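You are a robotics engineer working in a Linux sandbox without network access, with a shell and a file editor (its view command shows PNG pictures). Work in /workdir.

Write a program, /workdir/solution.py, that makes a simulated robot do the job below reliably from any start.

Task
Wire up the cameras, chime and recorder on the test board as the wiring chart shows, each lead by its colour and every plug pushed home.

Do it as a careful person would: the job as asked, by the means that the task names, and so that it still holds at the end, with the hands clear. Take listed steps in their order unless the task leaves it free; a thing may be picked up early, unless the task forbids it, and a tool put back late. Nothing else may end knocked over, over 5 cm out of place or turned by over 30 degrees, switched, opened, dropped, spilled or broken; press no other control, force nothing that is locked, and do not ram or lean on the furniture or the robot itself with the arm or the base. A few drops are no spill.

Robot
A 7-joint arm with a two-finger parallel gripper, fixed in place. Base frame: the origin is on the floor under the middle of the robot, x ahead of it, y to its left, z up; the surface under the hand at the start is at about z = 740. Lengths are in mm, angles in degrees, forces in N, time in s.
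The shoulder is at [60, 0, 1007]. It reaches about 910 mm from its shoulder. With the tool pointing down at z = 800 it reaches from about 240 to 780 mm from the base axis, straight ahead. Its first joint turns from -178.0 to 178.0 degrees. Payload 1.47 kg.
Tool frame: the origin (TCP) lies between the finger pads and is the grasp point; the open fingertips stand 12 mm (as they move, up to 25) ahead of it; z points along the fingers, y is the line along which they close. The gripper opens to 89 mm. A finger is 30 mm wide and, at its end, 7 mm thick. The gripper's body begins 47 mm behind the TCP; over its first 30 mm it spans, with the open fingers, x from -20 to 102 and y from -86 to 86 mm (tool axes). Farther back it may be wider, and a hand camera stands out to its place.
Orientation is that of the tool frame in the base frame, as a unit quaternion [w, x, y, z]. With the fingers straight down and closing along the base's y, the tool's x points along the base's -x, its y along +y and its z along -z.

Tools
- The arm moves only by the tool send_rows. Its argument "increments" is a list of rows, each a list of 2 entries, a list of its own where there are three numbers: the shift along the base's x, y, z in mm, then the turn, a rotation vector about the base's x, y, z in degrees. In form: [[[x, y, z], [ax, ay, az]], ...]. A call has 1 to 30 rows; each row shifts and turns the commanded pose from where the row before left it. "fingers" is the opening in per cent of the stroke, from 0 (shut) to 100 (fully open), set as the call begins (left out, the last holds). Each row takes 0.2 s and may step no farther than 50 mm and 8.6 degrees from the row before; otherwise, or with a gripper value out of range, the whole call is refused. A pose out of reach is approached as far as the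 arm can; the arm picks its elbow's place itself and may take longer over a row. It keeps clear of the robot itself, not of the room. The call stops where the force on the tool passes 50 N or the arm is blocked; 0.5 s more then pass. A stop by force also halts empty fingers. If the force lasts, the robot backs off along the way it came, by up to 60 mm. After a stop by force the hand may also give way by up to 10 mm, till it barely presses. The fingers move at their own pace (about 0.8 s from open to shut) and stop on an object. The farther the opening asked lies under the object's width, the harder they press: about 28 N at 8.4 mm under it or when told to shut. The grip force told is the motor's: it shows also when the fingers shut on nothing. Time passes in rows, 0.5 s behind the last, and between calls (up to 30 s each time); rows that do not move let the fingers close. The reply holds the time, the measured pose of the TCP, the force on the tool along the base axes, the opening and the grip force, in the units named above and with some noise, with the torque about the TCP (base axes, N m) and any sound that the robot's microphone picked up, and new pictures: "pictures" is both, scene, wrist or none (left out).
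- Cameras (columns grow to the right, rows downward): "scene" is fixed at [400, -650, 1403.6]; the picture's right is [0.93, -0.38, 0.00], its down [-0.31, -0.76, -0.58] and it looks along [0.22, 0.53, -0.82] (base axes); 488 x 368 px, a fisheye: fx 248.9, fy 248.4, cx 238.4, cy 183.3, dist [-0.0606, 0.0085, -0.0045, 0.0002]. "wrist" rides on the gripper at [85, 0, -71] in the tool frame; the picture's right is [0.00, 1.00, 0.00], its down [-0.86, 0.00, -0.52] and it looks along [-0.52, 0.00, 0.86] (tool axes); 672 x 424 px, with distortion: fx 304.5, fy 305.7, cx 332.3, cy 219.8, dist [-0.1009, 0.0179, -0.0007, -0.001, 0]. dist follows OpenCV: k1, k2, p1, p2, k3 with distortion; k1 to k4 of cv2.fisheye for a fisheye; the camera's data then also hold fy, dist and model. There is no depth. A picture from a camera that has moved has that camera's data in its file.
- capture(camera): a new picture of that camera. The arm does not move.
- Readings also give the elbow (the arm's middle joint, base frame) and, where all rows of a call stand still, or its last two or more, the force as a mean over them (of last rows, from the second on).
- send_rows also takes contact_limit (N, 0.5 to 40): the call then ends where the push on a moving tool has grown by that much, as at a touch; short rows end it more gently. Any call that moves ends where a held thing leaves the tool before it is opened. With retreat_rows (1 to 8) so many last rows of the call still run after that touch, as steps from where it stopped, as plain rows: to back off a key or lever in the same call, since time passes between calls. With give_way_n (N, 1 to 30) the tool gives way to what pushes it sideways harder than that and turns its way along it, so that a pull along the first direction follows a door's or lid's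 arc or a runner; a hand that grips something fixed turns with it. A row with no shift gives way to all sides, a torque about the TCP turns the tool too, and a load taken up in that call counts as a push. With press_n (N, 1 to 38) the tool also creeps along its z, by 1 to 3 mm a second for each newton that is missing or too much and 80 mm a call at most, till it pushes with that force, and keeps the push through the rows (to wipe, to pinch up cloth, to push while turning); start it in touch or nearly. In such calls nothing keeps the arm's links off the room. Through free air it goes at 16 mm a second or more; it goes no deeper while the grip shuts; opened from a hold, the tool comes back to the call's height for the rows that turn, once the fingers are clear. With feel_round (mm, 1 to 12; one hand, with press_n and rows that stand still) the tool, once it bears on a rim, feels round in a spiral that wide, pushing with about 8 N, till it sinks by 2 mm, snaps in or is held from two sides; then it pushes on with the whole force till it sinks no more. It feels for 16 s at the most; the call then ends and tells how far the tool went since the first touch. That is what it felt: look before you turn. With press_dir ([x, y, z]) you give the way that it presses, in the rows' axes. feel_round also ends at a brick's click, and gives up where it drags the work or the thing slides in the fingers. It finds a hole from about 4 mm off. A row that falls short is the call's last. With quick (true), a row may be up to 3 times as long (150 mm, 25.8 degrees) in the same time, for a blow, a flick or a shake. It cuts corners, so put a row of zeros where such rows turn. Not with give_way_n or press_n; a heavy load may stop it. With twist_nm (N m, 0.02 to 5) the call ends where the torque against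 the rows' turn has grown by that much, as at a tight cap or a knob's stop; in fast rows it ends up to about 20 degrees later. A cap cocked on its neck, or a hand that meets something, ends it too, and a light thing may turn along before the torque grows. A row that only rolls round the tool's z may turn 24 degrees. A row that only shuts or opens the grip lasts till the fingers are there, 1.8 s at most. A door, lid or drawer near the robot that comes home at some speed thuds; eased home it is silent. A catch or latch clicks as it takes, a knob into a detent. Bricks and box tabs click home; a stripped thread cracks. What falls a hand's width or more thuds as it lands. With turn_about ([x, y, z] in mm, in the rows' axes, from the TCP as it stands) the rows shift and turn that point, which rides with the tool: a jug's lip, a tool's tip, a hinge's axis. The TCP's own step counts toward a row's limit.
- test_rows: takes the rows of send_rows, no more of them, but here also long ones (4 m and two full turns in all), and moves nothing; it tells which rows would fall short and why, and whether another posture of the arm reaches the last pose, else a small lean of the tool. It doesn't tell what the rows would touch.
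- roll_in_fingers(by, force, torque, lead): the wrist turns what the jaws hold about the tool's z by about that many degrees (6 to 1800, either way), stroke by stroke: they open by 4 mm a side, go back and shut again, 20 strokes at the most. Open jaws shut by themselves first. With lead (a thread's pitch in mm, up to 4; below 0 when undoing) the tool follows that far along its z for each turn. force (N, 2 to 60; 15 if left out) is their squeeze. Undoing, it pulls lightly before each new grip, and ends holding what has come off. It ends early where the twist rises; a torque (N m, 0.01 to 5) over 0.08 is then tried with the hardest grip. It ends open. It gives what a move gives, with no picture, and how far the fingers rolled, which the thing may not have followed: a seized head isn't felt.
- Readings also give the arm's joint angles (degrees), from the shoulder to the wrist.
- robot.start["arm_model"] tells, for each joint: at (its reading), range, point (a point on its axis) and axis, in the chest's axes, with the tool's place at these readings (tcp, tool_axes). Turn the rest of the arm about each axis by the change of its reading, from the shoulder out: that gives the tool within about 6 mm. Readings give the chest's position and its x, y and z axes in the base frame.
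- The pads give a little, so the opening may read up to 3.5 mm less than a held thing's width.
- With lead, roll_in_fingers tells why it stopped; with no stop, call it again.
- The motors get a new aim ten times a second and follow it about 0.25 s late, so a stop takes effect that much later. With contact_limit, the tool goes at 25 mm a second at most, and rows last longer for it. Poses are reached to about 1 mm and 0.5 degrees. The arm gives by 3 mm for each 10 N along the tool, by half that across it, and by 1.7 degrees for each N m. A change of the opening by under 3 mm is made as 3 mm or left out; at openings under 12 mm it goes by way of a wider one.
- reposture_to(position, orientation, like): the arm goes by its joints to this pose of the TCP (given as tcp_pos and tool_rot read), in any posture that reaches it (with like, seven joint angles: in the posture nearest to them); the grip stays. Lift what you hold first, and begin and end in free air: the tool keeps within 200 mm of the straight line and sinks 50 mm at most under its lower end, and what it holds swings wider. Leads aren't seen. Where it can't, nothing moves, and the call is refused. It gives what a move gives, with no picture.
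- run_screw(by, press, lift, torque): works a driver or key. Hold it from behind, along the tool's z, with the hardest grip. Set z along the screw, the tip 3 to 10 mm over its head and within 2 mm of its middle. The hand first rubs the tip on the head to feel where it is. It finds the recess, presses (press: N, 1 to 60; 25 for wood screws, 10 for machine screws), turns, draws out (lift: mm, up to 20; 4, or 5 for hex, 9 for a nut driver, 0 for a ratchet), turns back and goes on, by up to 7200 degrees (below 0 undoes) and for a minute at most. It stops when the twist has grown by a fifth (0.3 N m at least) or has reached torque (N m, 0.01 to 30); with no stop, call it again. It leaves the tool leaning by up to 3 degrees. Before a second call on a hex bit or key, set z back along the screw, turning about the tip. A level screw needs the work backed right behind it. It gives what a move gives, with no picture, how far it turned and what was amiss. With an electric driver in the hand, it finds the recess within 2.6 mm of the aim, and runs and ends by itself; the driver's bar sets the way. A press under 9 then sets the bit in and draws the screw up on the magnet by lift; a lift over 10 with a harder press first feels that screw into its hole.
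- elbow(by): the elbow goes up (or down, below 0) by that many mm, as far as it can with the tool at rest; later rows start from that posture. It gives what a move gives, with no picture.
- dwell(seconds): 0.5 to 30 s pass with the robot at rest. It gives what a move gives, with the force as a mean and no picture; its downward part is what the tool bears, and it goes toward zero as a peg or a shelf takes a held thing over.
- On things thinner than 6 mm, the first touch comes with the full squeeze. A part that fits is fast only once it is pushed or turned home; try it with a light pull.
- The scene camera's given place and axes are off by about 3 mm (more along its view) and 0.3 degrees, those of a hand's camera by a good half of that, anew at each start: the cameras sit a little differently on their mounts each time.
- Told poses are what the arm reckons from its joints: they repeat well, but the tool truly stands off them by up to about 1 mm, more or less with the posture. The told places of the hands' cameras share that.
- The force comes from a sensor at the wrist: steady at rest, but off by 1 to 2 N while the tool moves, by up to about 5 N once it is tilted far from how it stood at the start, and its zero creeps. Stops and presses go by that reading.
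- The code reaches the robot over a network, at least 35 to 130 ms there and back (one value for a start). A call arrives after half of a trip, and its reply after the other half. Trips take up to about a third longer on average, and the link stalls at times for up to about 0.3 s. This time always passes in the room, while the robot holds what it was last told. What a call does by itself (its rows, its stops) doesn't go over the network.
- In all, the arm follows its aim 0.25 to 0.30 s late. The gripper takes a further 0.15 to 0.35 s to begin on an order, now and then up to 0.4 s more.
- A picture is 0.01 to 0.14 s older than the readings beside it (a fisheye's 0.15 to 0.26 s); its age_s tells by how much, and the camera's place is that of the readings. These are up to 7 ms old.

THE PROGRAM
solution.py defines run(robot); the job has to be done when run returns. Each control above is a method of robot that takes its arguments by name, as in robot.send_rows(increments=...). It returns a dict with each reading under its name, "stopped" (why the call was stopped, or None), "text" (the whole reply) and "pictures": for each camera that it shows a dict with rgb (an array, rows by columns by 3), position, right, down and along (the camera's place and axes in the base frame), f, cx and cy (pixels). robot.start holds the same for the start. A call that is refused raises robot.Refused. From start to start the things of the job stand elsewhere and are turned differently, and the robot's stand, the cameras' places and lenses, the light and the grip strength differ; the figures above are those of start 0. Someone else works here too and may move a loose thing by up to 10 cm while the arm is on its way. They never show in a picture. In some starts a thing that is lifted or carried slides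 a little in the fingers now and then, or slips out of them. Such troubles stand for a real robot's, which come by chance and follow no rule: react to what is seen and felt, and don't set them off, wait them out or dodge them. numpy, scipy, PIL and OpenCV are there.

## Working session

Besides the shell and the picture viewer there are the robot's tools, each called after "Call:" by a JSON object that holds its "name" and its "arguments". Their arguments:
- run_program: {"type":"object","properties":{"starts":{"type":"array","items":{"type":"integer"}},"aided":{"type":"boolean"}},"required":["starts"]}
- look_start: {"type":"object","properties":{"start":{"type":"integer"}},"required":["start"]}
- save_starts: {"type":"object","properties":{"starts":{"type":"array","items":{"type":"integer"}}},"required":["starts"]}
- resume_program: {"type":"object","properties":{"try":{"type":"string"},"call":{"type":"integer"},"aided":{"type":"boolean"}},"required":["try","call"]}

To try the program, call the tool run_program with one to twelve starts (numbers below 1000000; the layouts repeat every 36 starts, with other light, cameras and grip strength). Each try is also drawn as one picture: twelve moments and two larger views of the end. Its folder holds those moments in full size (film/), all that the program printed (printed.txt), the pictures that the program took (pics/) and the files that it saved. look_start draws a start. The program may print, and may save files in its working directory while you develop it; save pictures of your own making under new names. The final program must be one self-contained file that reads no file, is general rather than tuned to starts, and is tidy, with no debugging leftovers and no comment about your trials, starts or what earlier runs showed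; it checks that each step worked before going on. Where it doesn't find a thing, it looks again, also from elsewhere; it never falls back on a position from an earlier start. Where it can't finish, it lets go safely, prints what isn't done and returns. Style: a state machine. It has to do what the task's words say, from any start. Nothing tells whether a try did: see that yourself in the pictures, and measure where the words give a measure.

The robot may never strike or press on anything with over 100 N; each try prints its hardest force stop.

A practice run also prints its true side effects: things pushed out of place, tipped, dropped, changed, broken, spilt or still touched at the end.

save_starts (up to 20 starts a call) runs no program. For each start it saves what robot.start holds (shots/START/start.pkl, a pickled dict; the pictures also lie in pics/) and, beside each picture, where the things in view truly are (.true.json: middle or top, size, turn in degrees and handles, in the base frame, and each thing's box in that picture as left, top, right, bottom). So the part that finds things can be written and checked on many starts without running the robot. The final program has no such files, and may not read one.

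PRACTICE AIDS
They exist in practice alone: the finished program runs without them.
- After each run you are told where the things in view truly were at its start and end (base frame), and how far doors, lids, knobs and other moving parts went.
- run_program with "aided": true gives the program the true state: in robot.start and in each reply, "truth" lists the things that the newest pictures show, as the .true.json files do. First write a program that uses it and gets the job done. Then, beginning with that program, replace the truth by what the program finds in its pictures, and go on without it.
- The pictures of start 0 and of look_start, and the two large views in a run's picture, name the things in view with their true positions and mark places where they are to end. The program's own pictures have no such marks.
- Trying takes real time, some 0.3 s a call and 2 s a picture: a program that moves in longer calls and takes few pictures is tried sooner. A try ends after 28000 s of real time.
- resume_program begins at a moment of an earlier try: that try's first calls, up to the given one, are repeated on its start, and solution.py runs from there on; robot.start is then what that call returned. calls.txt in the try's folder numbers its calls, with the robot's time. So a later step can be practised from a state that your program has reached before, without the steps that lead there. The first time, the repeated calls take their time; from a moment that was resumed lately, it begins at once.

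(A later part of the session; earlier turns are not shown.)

```bash
cd /workdir; ls; echo ----; cat lib.py; echo ----; cat exp.py; echo ----; cat kin.py
```

```text
__pycache__
boards.pkl
exp.py
kin.py
lib.py
mk.py
mont.py
pics
pl.sh
runs
shots
solution.py
start0
t1.py
t2.py
t3.py
t4.py
t5.py
t6.py
t7.py
tmp
----
import json,cv2,numpy as np
from scipy.spatial.transform import Rotation as Ro
class Cam:
        d=json.load(open(path+'.json')); s.d=d
        s.im=cv2.imread(path+'.png')
        s.p=np.array(d['position']); s.R=np.array([d['right'],d['down'],d['along']]).T
        s.K=np.array([[d['f'],0,d['cx']],[0,d['fy'],d['cy']],[0,0,1.]]); s.D=np.array(d['dist'],float)
    def ray(s,px):
        n=cv2.undistortPointsIter(np.array(px,float).reshape(-1,1,2),s.K,s.D,None,None,(3,50,1e-9)).reshape(-1,2)
        r=np.c_[n,np.ones(len(n))]@s.R.T
        return r/np.linalg.norm(r,axis=1)[:,None]
    def proj(s,P):
        q=(np.asarray(P,float).reshape(-1,3)-s.p)@s.R
        x,y=q[:,0]/q[:,2],q[:,1]/q[:,2]; r2=x*x+y*y; k1,k2,p1,p2,k3=s.D
        g=1+k1*r2+k2*r2*r2
        return np.c_[s.K[0,0]*(x*g+2*p1*x*y+p2*(r2+2*x*x))+s.K[0,2], s.K[1,1]*(y*g+p1*(r2+2*y*y)+2*p2*x*y)+s.K[1,2]]
    def rect(s,o,a,b,ra,rb,res):
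        A,Bb=np.meshgrid(np.arange(ra[0],ra[1],res),np.arange(rb[0],rb[1],res))
        P=o+A[...,None]*a+Bb[...,None]*b
        m=s.proj(P).reshape(A.shape+(2,)).astype(np.float32)
        return cv2.remap(s.im,m,None,cv2.INTER_CUBIC)
def tri(obs):
    A=np.zeros((3,3));b=np.zeros(3)
    for c,px in obs:
        r=c.ray(px)[0];M=np.eye(3)-np.outer(r,r);A+=M;b+=M@c.p
    P=np.linalg.solve(A,b)
    return P,[np.round(c.proj(P)[0]-px,1).tolist() for c,px in obs]
----
import numpy as np, pickle, os
from scipy.spatial.transform import Rotation as Ro
np.set_printoptions(precision=2,suppress=True,linewidth=200)
def q2R(q): return Ro.from_quat([q[1],q[2],q[3],q[0]]).as_matrix()
def R2q(R):
    q=Ro.from_matrix(R).as_quat(); return [q[3],q[0],q[1],q[2]]
class X:
    def __init__(s,robot,c=(387,406,748.),yaw=-44.6):
        s.rb=robot;s.r=robot.start;s.c=np.array(c);s.B=Ro.from_euler('z',yaw,degrees=True).as_matrix()
    def ori(s,head,tilt):
        h,t=np.radians([head,tilt]);d=np.array([np.cos(h),np.sin(h),0]);up=np.array([0,0,1.])
        z=np.sin(t)*d-np.cos(t)*up;x=np.cos(t)*d+np.sin(t)*up
        return np.c_[x,np.cross(z,x),z]
    def pose(s): return s.B.T@(np.array(s.r['tcp_pos'])-s.c), s.B.T@q2R(s.r['tool_rot'])
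    def show(s,tag=''):
        r=s.r;p,R=s.pose()
        extra=[l for l in r['text'].split('\n') if not l.startswith(('time','tcp_pos','tool_rot','wrist_','gripper_w','grip_f','joint','elbow','chest'))]
        print(tag,'t',r['time'],'F',p+25*R[:,2],'x',R[:,0],'tq',s.B.T@r['wrist_torque'],'w',r['gripper_width'],r['grip_force'],[e[:60] for e in extra if not e.startswith('mean')], 'MF',s.B.T@np.array(r.get('mean force',[0,0,0])))
    def rows(s,rows,tag='',**kw):
        if 'press_dir' in kw: kw['press_dir']=list(s.B@kw['press_dir'])
        s.r=s.rb.send_rows(increments=[[list(map(float,s.B@np.array(a,float))),list(map(float,s.B@np.array(b,float)))] for a,b in rows],**kw);s.show(tag);return s.r
    def go(s,F,R,tag='',step=30,**kw):
        p=np.array(F,float)-25*R[:,2];p0,R0=s.pose()
        rv=Ro.from_matrix(R@R0.T).as_rotvec(degrees=True)
        n=min(28,int(max(np.linalg.norm(p-p0)/step,np.linalg.norm(rv)/7))+1)
        return s.rows([[(p-p0)/n,rv/n]]*n+[[[0,0,0],[0,0,0]]]*(0 if 'contact_limit' in kw else 2),tag,**kw)
    def truth(s,key):
        for t in s.r.get('truth',[]):
            if key in t['name'] and 'plug' in t['name']: print('   ',t['name'],s.B.T@(np.array(t['centre'])-s.c),{k:v for k,v in t.items() if k not in('name','centre','box')})
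Z=[[0,0,0],[0,0,0]]
def fine(x,F,R,tag='fine',n=3):
    for i in range(n):
        p0,R0=x.pose();e=np.array(F)-(p0+25*R0[:,2]);rv=Ro.from_matrix(R@R0.T).as_rotvec(degrees=True)
        if np.linalg.norm(e)<0.2 and np.linalg.norm(rv)<0.2: break
        p=np.array(F,float)-25*R[:,2]
        x.rows([[p-p0,rv],Z],tag)
----
import numpy as np,pickle
from scipy.spatial.transform import Rotation as Ro
from scipy.optimize import minimize
np.set_printoptions(precision=0,suppress=True,linewidth=200)
st=pickle.load(open('shots/0/start.pkl','rb'));M=st['arm_model']
AT=np.array(M['at']);PT=np.array(M['point'])+[0,0,1007];AX=np.array(M['axis']);AX/=np.linalg.norm(AX,axis=1)[:,None]
T0=np.array(M['tcp'])+[0,0,1007];R0=np.array(M['tool_axes']).T;RNG=np.array(M['range'])
def rot(a,t):
    K=np.array([[0,-a[2],a[1]],[a[2],0,-a[0]],[-a[1],a[0],0]]);return np.eye(3)+np.sin(t)*K+(1-np.cos(t))*K@K
def fk(q):
    R=np.eye(3);t=np.zeros(3);P=[];A=[]
    for i in range(7):
        P.append(R@PT[i]+t);A.append(R@AX[i])
        r=rot(AX[i],np.radians(q[i]-AT[i]));t=t+R@(PT[i]-r@PT[i]);R=R@r
    p=R@T0+t;A=np.array(A);P=np.array(P)
    return p,R@R0,np.vstack([np.cross(A,p-P).T,A.T*300])*np.pi/180,P
def ik(p,R,q,pref=None,W=None,n=150):
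    q=np.array(q,float)
    for i in range(n):
        pp,RR,J,_=fk(q)
        e=np.r_[p-pp,Ro.from_matrix(R@RR.T).as_rotvec()*300]
        Ji=J.T@np.linalg.inv(J@J.T+0.01*np.eye(6))
        dq=Ji@e
        if pref is not None and i<n-10:
            N=np.linalg.svd(J)[2][-1]
            dq+=N*np.clip(N@((pref-q)*W)*0.3,-3,3)
        q=q+dq/max(1,np.abs(dq).max()/10)
    return q,np.linalg.norm(e)
def ori(yaw,head,tilt):
    return Ro.from_euler('z',yaw+head,degrees=True).as_matrix()@Ro.from_euler('y',-tilt,degrees=True).as_matrix()@np.diag([-1,1,-1.])
boards=pickle.load(open('boards.pkl','rb'))
def W(s,p):
    x,y,yaw=boards[s];return np.array([x,y,748])+Ro.from_euler('z',yaw,degrees=True).apply(p)
def family(p,R,q0):
    q,e=ik(p,R,q0,n=60)
    if e>1: return None
    out=[q]
    for sg in (1,-1):
        qq=q.copy();Np=None
        for k in range(70):
            N=np.linalg.svd(fk(qq)[2])[2][-1]
            if Np is None: N=N*sg
            elif N@Np<0: N=-N
            Np=N;qq,e=ik(p,R,qq+N*5,n=2)
            if (qq[:6]<RNG[:6,0]).any() or (qq[:6]>RNG[:6,1]).any(): break
            out=out+[qq] if sg>0 else [qq]+out
    return np.array(out)
if __name__=='__main__':
  for s in (32,16,0,7,4,20):
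    for tilt in (0,10,20,30):
        print('start',s,'tilt',tilt)
        for u in (-308,-204,-67,322):
            R=ori(boards[s][2],90,tilt);p=W(s,[u,38,35])-R[:,2]*24
            az=np.degrees(np.arctan2(p[1],p[0]-60))
            F=family(p,R,[az,30,0,100,0,40,az+135])
            if F is None: print('  ',u,'unreach');continue
            ok=F[F[:,6]<170]
            z=np.array([fk(q)[3][3][2] for q in ok]) if len(ok) else None
            print('  ',u,'j7 range',F[:,6].min().round(),F[:,6].max().round(), (ok[z.argmax()],z.max().round()) if len(ok) else None)
```

```bash
cd /workdir; cat t6.py; echo ----; cat solution.py; echo ----; cat mk.py; cat pl.sh; ls runs; ls runs/008*/ | head -20
```

```text
from lib import *
import glob
from scipy.optimize import least_squares
from scipy.ndimage import map_coordinates,gaussian_filter
np.set_printoptions(precision=2,suppress=True,linewidth=200)
U=np.array([-308.6,-204.1,-104.4,-67.2,-30.3,50.7,98.5,142.5,236,322.7])
HOLE=[(9.5,4),(9.5,4),(13,5.6),(13,5.6),(13,5.6),(6.5,6.5),(12.6,9),(12.6,9),(12.6,9),(12.6,9)]
def sock(cam,P,B,hole,res=.25,srch=5):
    w,h=hole;a,b=w/2+2.5,h/2+2.5
    A,Z=np.meshgrid(np.arange(-a-srch,a+srch+.01,res),np.arange(-b-srch,b+srch+.01,res))
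    Q=P+A[...,None]*B[:,0]+Z[...,None]*B[:,2]
    q=(P-cam.p)@cam.R
    if q[2]<30 or np.hypot(q[0],q[1])/q[2]>1.5: return
    ray=(P-cam.p)/np.linalg.norm(P-cam.p)
    if ray@B[:,1]<0.3: return
    m=cam.proj(Q).reshape(A.shape+(2,)).astype(np.float32)
    if m.min()<0 or m[...,0].max()>671 or m[...,1].max()>423: return
    g=cv2.remap(cv2.cvtColor(cam.im,6).astype(np.float32),m,None,cv2.INTER_CUBIC)
    n=int(srch/res);A0,Z0=A[n:-n,n:-n],Z[n:-n,n:-n]
    d=np.maximum(abs(A0)-w/2,abs(Z0)-h/2) if w!=h else np.hypot(A0,Z0)-w/2
    T=np.tanh(d/.6).astype(np.float32)
    s=cv2.matchTemplate(g,T,cv2.TM_CCOEFF_NORMED);_,mx,_,(x,y)=cv2.minMaxLoc(s)
    if not(0<x<2*n and 0<y<2*n) or mx<.85: return
    sub=lambda l,c,r:(l-r)/(2*(l-2*c+r))
    return cam.proj(P+((x+sub(*s[y,x-1:x+2]))*res-srch)*B[:,0]+((y+sub(*s[y-1:y+2,x]))*res-srch)*B[:,2])[0],mx
if __name__=='__main__':
  c=np.array([387,406,748.])
  sets=[([f'runs/004_start0/pics/{k:03d}_wrist' for k in (1,2,3,5,6,11,12,15,16,17)]+[f'runs/005_start0/pics/{k:03d}_wrist' for k in (15,17,18,20,21,27)]+[f'runs/006_start0/pics/{k:03d}_wrist' for k in (2,4,12)],-44.6,61),
     ([f[:-4] for f in sorted(glob.glob('runs/008_start0/pics/*wrist.png'))[1:55]],-45.3,71.5)]
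  obs=[]
  for gi,(fs,yaw,v) in enumerate(sets):
    B=Ro.from_euler('z',yaw,degrees=True).as_matrix()
    for f in fs:
        cam=Cam(f)
        for i in range(10):
            r=sock(cam,c+B@[U[i],v,38.5],B,HOLE[i])
            if r: obs.append((gi,f,cam,i,r[0],r[1]))
  print(len(obs),np.bincount([o[3] for o in obs]),np.bincount([o[0] for o in obs]))
  fl=sorted({o[1] for o in obs})
  def res(x):
    d,r,u,v,z,pose,e=x[:3],x[3:6],x[6:16],x[16:26],x[26:36],x[36:39],x[39:].reshape(-1,3)
    out=[]
    for gi,f,cam,i,px,s in obs:
        B=Ro.from_euler('z',-44.6+gi*pose[2],degrees=True).as_matrix()
        P=c+B@[u[i]+gi*pose[0],v[i]+gi*pose[1],z[i]]
        p0,R0=cam.p,cam.R;cam.p=p0+R0@d+e[fl.index(f)];cam.R=R0@Ro.from_rotvec(np.radians(r)).as_matrix()
        out.append((cam.proj(P)[0]-px)/.25);cam.p,cam.R=p0,R0
    return np.r_[np.ravel(out),d/1.5,r/.2,e.ravel()/.35]
  x=np.r_[np.zeros(6),U,[61]*10,[38]*10,0,11,-.7,np.zeros(3*len(fl))]
  o=least_squares(res,x,loss='soft_l1',max_nfev=15);x=o.x
  print('d',x[:3],'r',x[3:6]);print(x[6:16],x[16:26],x[26:36],x[36:39],sep='\n');print(np.median(abs(o.fun[:2*len(obs)]))*.25,x[39:].reshape(-1,3).std(0))
  print(np.sqrt(np.diag(np.linalg.inv(o.jac.T@o.jac)))[:8])
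----
import sys; sys.path.insert(0,'/workdir')
from exp import *
def run(robot):
    x=X(robot)
    R=x.ori(90,12)
    x.r=robot.reposture_to(position=list(x.c+x.B@[40,-100,200]),orientation=R2q(x.B@R),like=[40,0,0,110,0,70,0]);x.show('rep')
    t=12;s,c=np.sin(np.radians(t)),np.cos(np.radians(t))
    for u,v,f in ((-50,43,22),(323,46,20),(-204,54,22)):
        x.go([u,v-15,60],R,fingers=0,step=45)
        x.go([u,v,18],R)
        x.go([u,v+35,18],R,'brace',step=5,contact_limit=f)
        x.rows([[[0,-20,0],[0,0,0]],[[0,-10,40],[0,0,0]]])
    name,u0,v0,L,h,nose,su=('blue',165,-2,45,12,13,323.3)
    x.go([u0,-30,100],x.ori(180,t),fingers=32,pictures='wrist',step=45)
    C=[(x.B.T@(np.array(tt['centre'])-x.c),tt) for tt in x.r['truth'] if name in tt['name'] and 'plug' in tt['name']]
    q,tt=min(C,key=lambda cc:np.linalg.norm(cc[0][:2]-[u0,v0]));print(q)
    d=np.array([-1,0,0.]);R=x.ori(180,t)
    F=q+d*(L/2-nose-2-15*c);F[2]=0.8+15*s
    x.go(F+[0,0,20],R)
    x.go(F,R,step=8)
    x.rows([Z],'grip',fingers=0)
    p,R0=x.pose();F=p+25*R0[:,2]
    x.go(F+[0,0,50],R,step=20)
    R=x.ori(90,t)
    G=np.array([su,73.3-2-15*c,38-h/2+F[2]])
    x.go(G+[0,-30,10],R,step=25)
    for V in range(1,7):
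        print('=== V',V)
        x.go(G+[0,-nose-3,0],R,'pre',step=10)
        x.rows([[[0,3,0],[0,0,0]]]*4,'enter',contact_limit=6)
        if V==1: x.rows([[[0,3,0],[0,0,0]]]*8,'push',contact_limit=24)
        if V==2: x.rows([[[0.3,3,0.6],[0,0,0]]]*8,'push',contact_limit=24)
        if V==3: x.rows([[[0,3,0],[0,0,0]]]*8,'push',contact_limit=24,give_way_n=2)
        if V==4: x.rows([Z]*10,'push',press_n=24,press_dir=[0,1,0])
        if V==5: x.rows([Z]*3,'push',press_n=24,press_dir=[0,1,0],feel_round=3,turn_about=list(x.B@(25*R[:,2]+[0,25,0])))
        if V==6:
            for k in range(8):
                f=x.B.T@np.array(x.r.get('mean force',[0,0,0]))
                r=x.rows([[[f[0]*.2,2,f[2]*.2],[0,0,0]],Z,Z],'step')
                if 'snap' in r['text']: break
        x.rows([Z]*2,'after',pictures='wrist');x.truth('blue')
        if V<6:
            for k in range(5):
                r=x.rows([[[0,-2.5,0],[0,0,0]]]*2+[Z,Z],'pull')
                if x.pose()[0][1]+25*s<G[1]-6: break
----
import sys,cv2,numpy as np
# usage: mk.py out cols scale files...
out,cols,sc=sys.argv[1],int(sys.argv[2]),float(sys.argv[3])
ims=[]
for f in sys.argv[4:]:
    crop=None
    if '@' in f: f,c=f.split('@'); crop=list(map(int,c.split(',')))
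    im=cv2.imread(f)
    if crop: im=im[crop[1]:crop[3],crop[0]:crop[2]]
    im=cv2.resize(im,None,fx=sc,fy=sc,interpolation=cv2.INTER_CUBIC if sc>1 else cv2.INTER_AREA)
    cv2.putText(im,f.split('/')[-1][:-4][:14],(3,14),0,0.5,(0,255,0),1)
    ims.append(im)
h=max(i.shape[0] for i in ims);w=max(i.shape[1] for i in ims)
ims=[cv2.copyMakeBorder(i,0,h-i.shape[0],0,w-i.shape[1],0) for i in ims]
while len(ims)%cols: ims.append(ims[0]*0)
cv2.imwrite(out,np.vstack([np.hstack(ims[i:i+cols]) for i in range(0,len(ims),cols)]))
sed -E 's/ tq \[[^]]*\]//; s/ +/ /g; s/ w [0-9.]+ [0-9.]+//; s/ \[\] / /; s/the tool went since the first touch://; s/stopped in row [0-9]+: //; s/.size.: [^]]*\], //; s/, .(foot|box).*//; s/the force on the tool changed by as much a?/LIM/; s/it sank and bears.*from t/sank/; s/MF \[0. 0. 0.\]//' $1
002_start1
004_start0
005_start0
006_start0
007_start0
008_start0
009_start0
009_start36
calls.txt
film
film.png
pics
printed.txt
solution.py
```

View /workdir/start0/pics/000_scene.png

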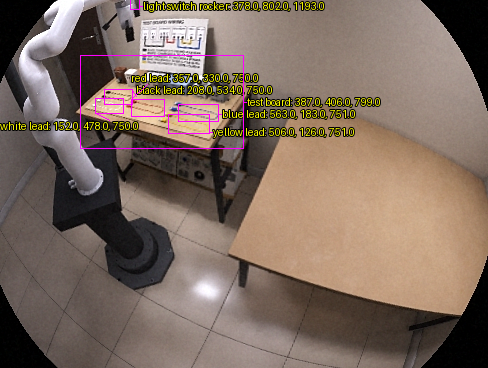

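View /workdir/runs/008_start0/film.png

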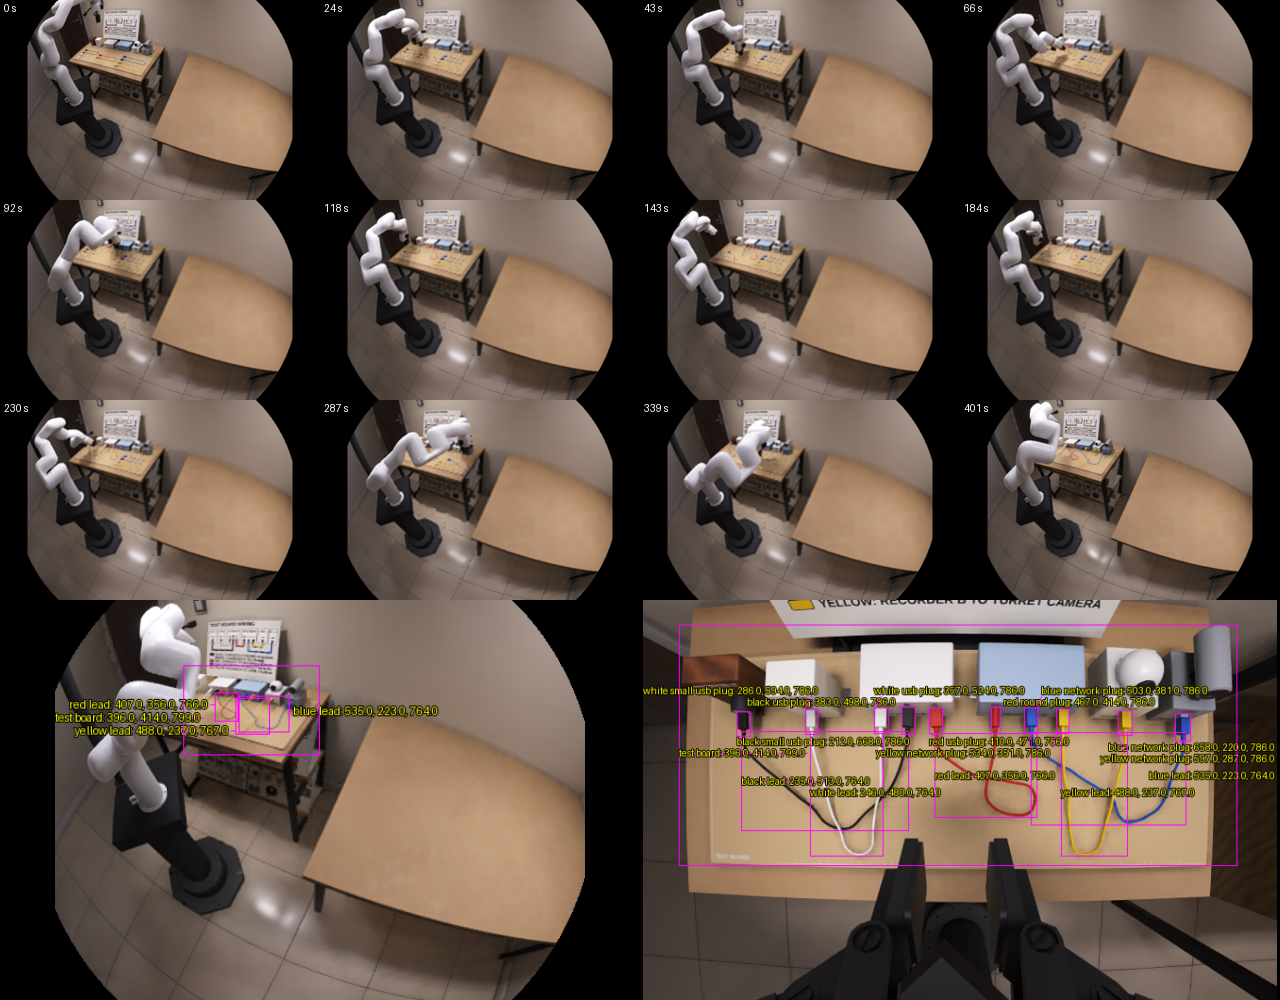

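```bash
cd /workdir; cat runs/008_start0/solution.py; ls runs/008_start0/pics | head -8; python mk.py tmp/a.png 4 0.6 $(for s in 1 2 3 4 5 6 7 8 9 10 11 12 13 14 15 16; do ls shots/$s/pics/*wrist.png; done)
```

```text
import sys; sys.path.insert(0,'/workdir')
from exp import *
def run(robot):
    x=X(robot)
    R=x.ori(90,12)
    x.r=robot.reposture_to(position=list(x.c+x.B@[40,-100,250]),orientation=R2q(x.B@R),like=[40,0,0,110,0,70,0]);x.show('rep')
    t=12;s,c=np.sin(np.radians(t)),np.cos(np.radians(t))
    for u in (-50,140,-120):
        x.go([u,30,50],R,fingers=0)
        x.go([u,38,18],R)
        x.go([u,75,18],R,'brace',step=2,contact_limit=22)
        x.go([u,35,30],R)
    seen={}
    for name,u0,v0,L,h,nose,su,dz,du in (('red usb',-82,-42,43,9,9,-30.3,0,0),('red round',-82,-82,44,11,9.5,50.7,0,0),
        ('black usb',-331,-2,43,9,9,-67.2,0,1.5),('black small',-331,-42,38,8,6.5,-308.6,0,0),('white usb',-331,-82,43,9,9,-104.3,1.5,0),('white small',-331,-122,38,8,6.5,-204.1,0,0),
        ('blue',165,-2,45,12,13,322.9,0,0),('blue',220,-42,45,12,13,98.5,0,2.5),('yellow',165,-82,45,12,13,236,0,0),('yellow',165,-122,45,12,13,142.5,-2.5,0)):
        print('=====',name)
        x.go([u0,-60,200],x.ori(90,25),fingers=32,pictures='wrist')
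        C=[(x.B.T@(np.array(tt['centre'])-x.c),tt) for tt in x.r['truth'] if name in tt['name'] and 'plug' in tt['name']]
        C=[cc for cc in C if cc[0][2]<20]
        q,tt=min(C,key=lambda cc:np.linalg.norm(cc[0][:2]-[u0,v0]))
        print(q,tt)
        head=(tt['yaw']+90+44.6-90)%180+90
        d=np.array([np.cos(np.radians(head)),np.sin(np.radians(head)),0])
        R=x.ori(head,t)
        F=q+d*(L/2-nose-2-15*c);F[2]=0.8+15*s
        x.go(F+[0,0,70],R,pictures='wrist')
        x.go(F+[0,0,20],R,pictures='wrist')
        x.go(F,R,step=5)
        x.rows([Z]*3,'grip',fingers=0,pictures='wrist')
        p,R0=x.pose();F=p+25*R0[:,2]
        x.go(F+[0,0,60],R,step=10,pictures='wrist')
        R=x.ori(90,t)
        G=np.array([su+du,73.3-2-15*c,38-h/2+F[2]+dz])
        x.go(G+[0,-50,25],x.ori(90,35),step=15,pictures='wrist')
        x.go(G+[0,-nose-3,0],R,step=10);fine(x,G+[0,-nose-3,0],R,n=1)
        x.rows([Z]*3,'zero',pictures='wrist');x.truth(name)
        x.go(G+[0,-nose+4,0],R,'touch',step=1,contact_limit=5)
        x.rows([Z]*3,'feel',press_n=24,press_dir=[0,1,0],feel_round=3,pictures='wrist')
        x.rows([Z]*3,'open',fingers=30);x.truth(name)
        p,R=x.pose()
        x.go(p+25*R[:,2]+[0,-5,50],R)
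        x.go([su,-40,70],x.ori(90,35),pictures='wrist');x.truth(name)
    x.go([0,-80,300],x.ori(90,30),pictures='wrist')
000_scene.json
000_scene.png
000_wrist.json
000_wrist.png
019_wrist.json
019_wrist.png
020_wrist.json
020_wrist.png
```

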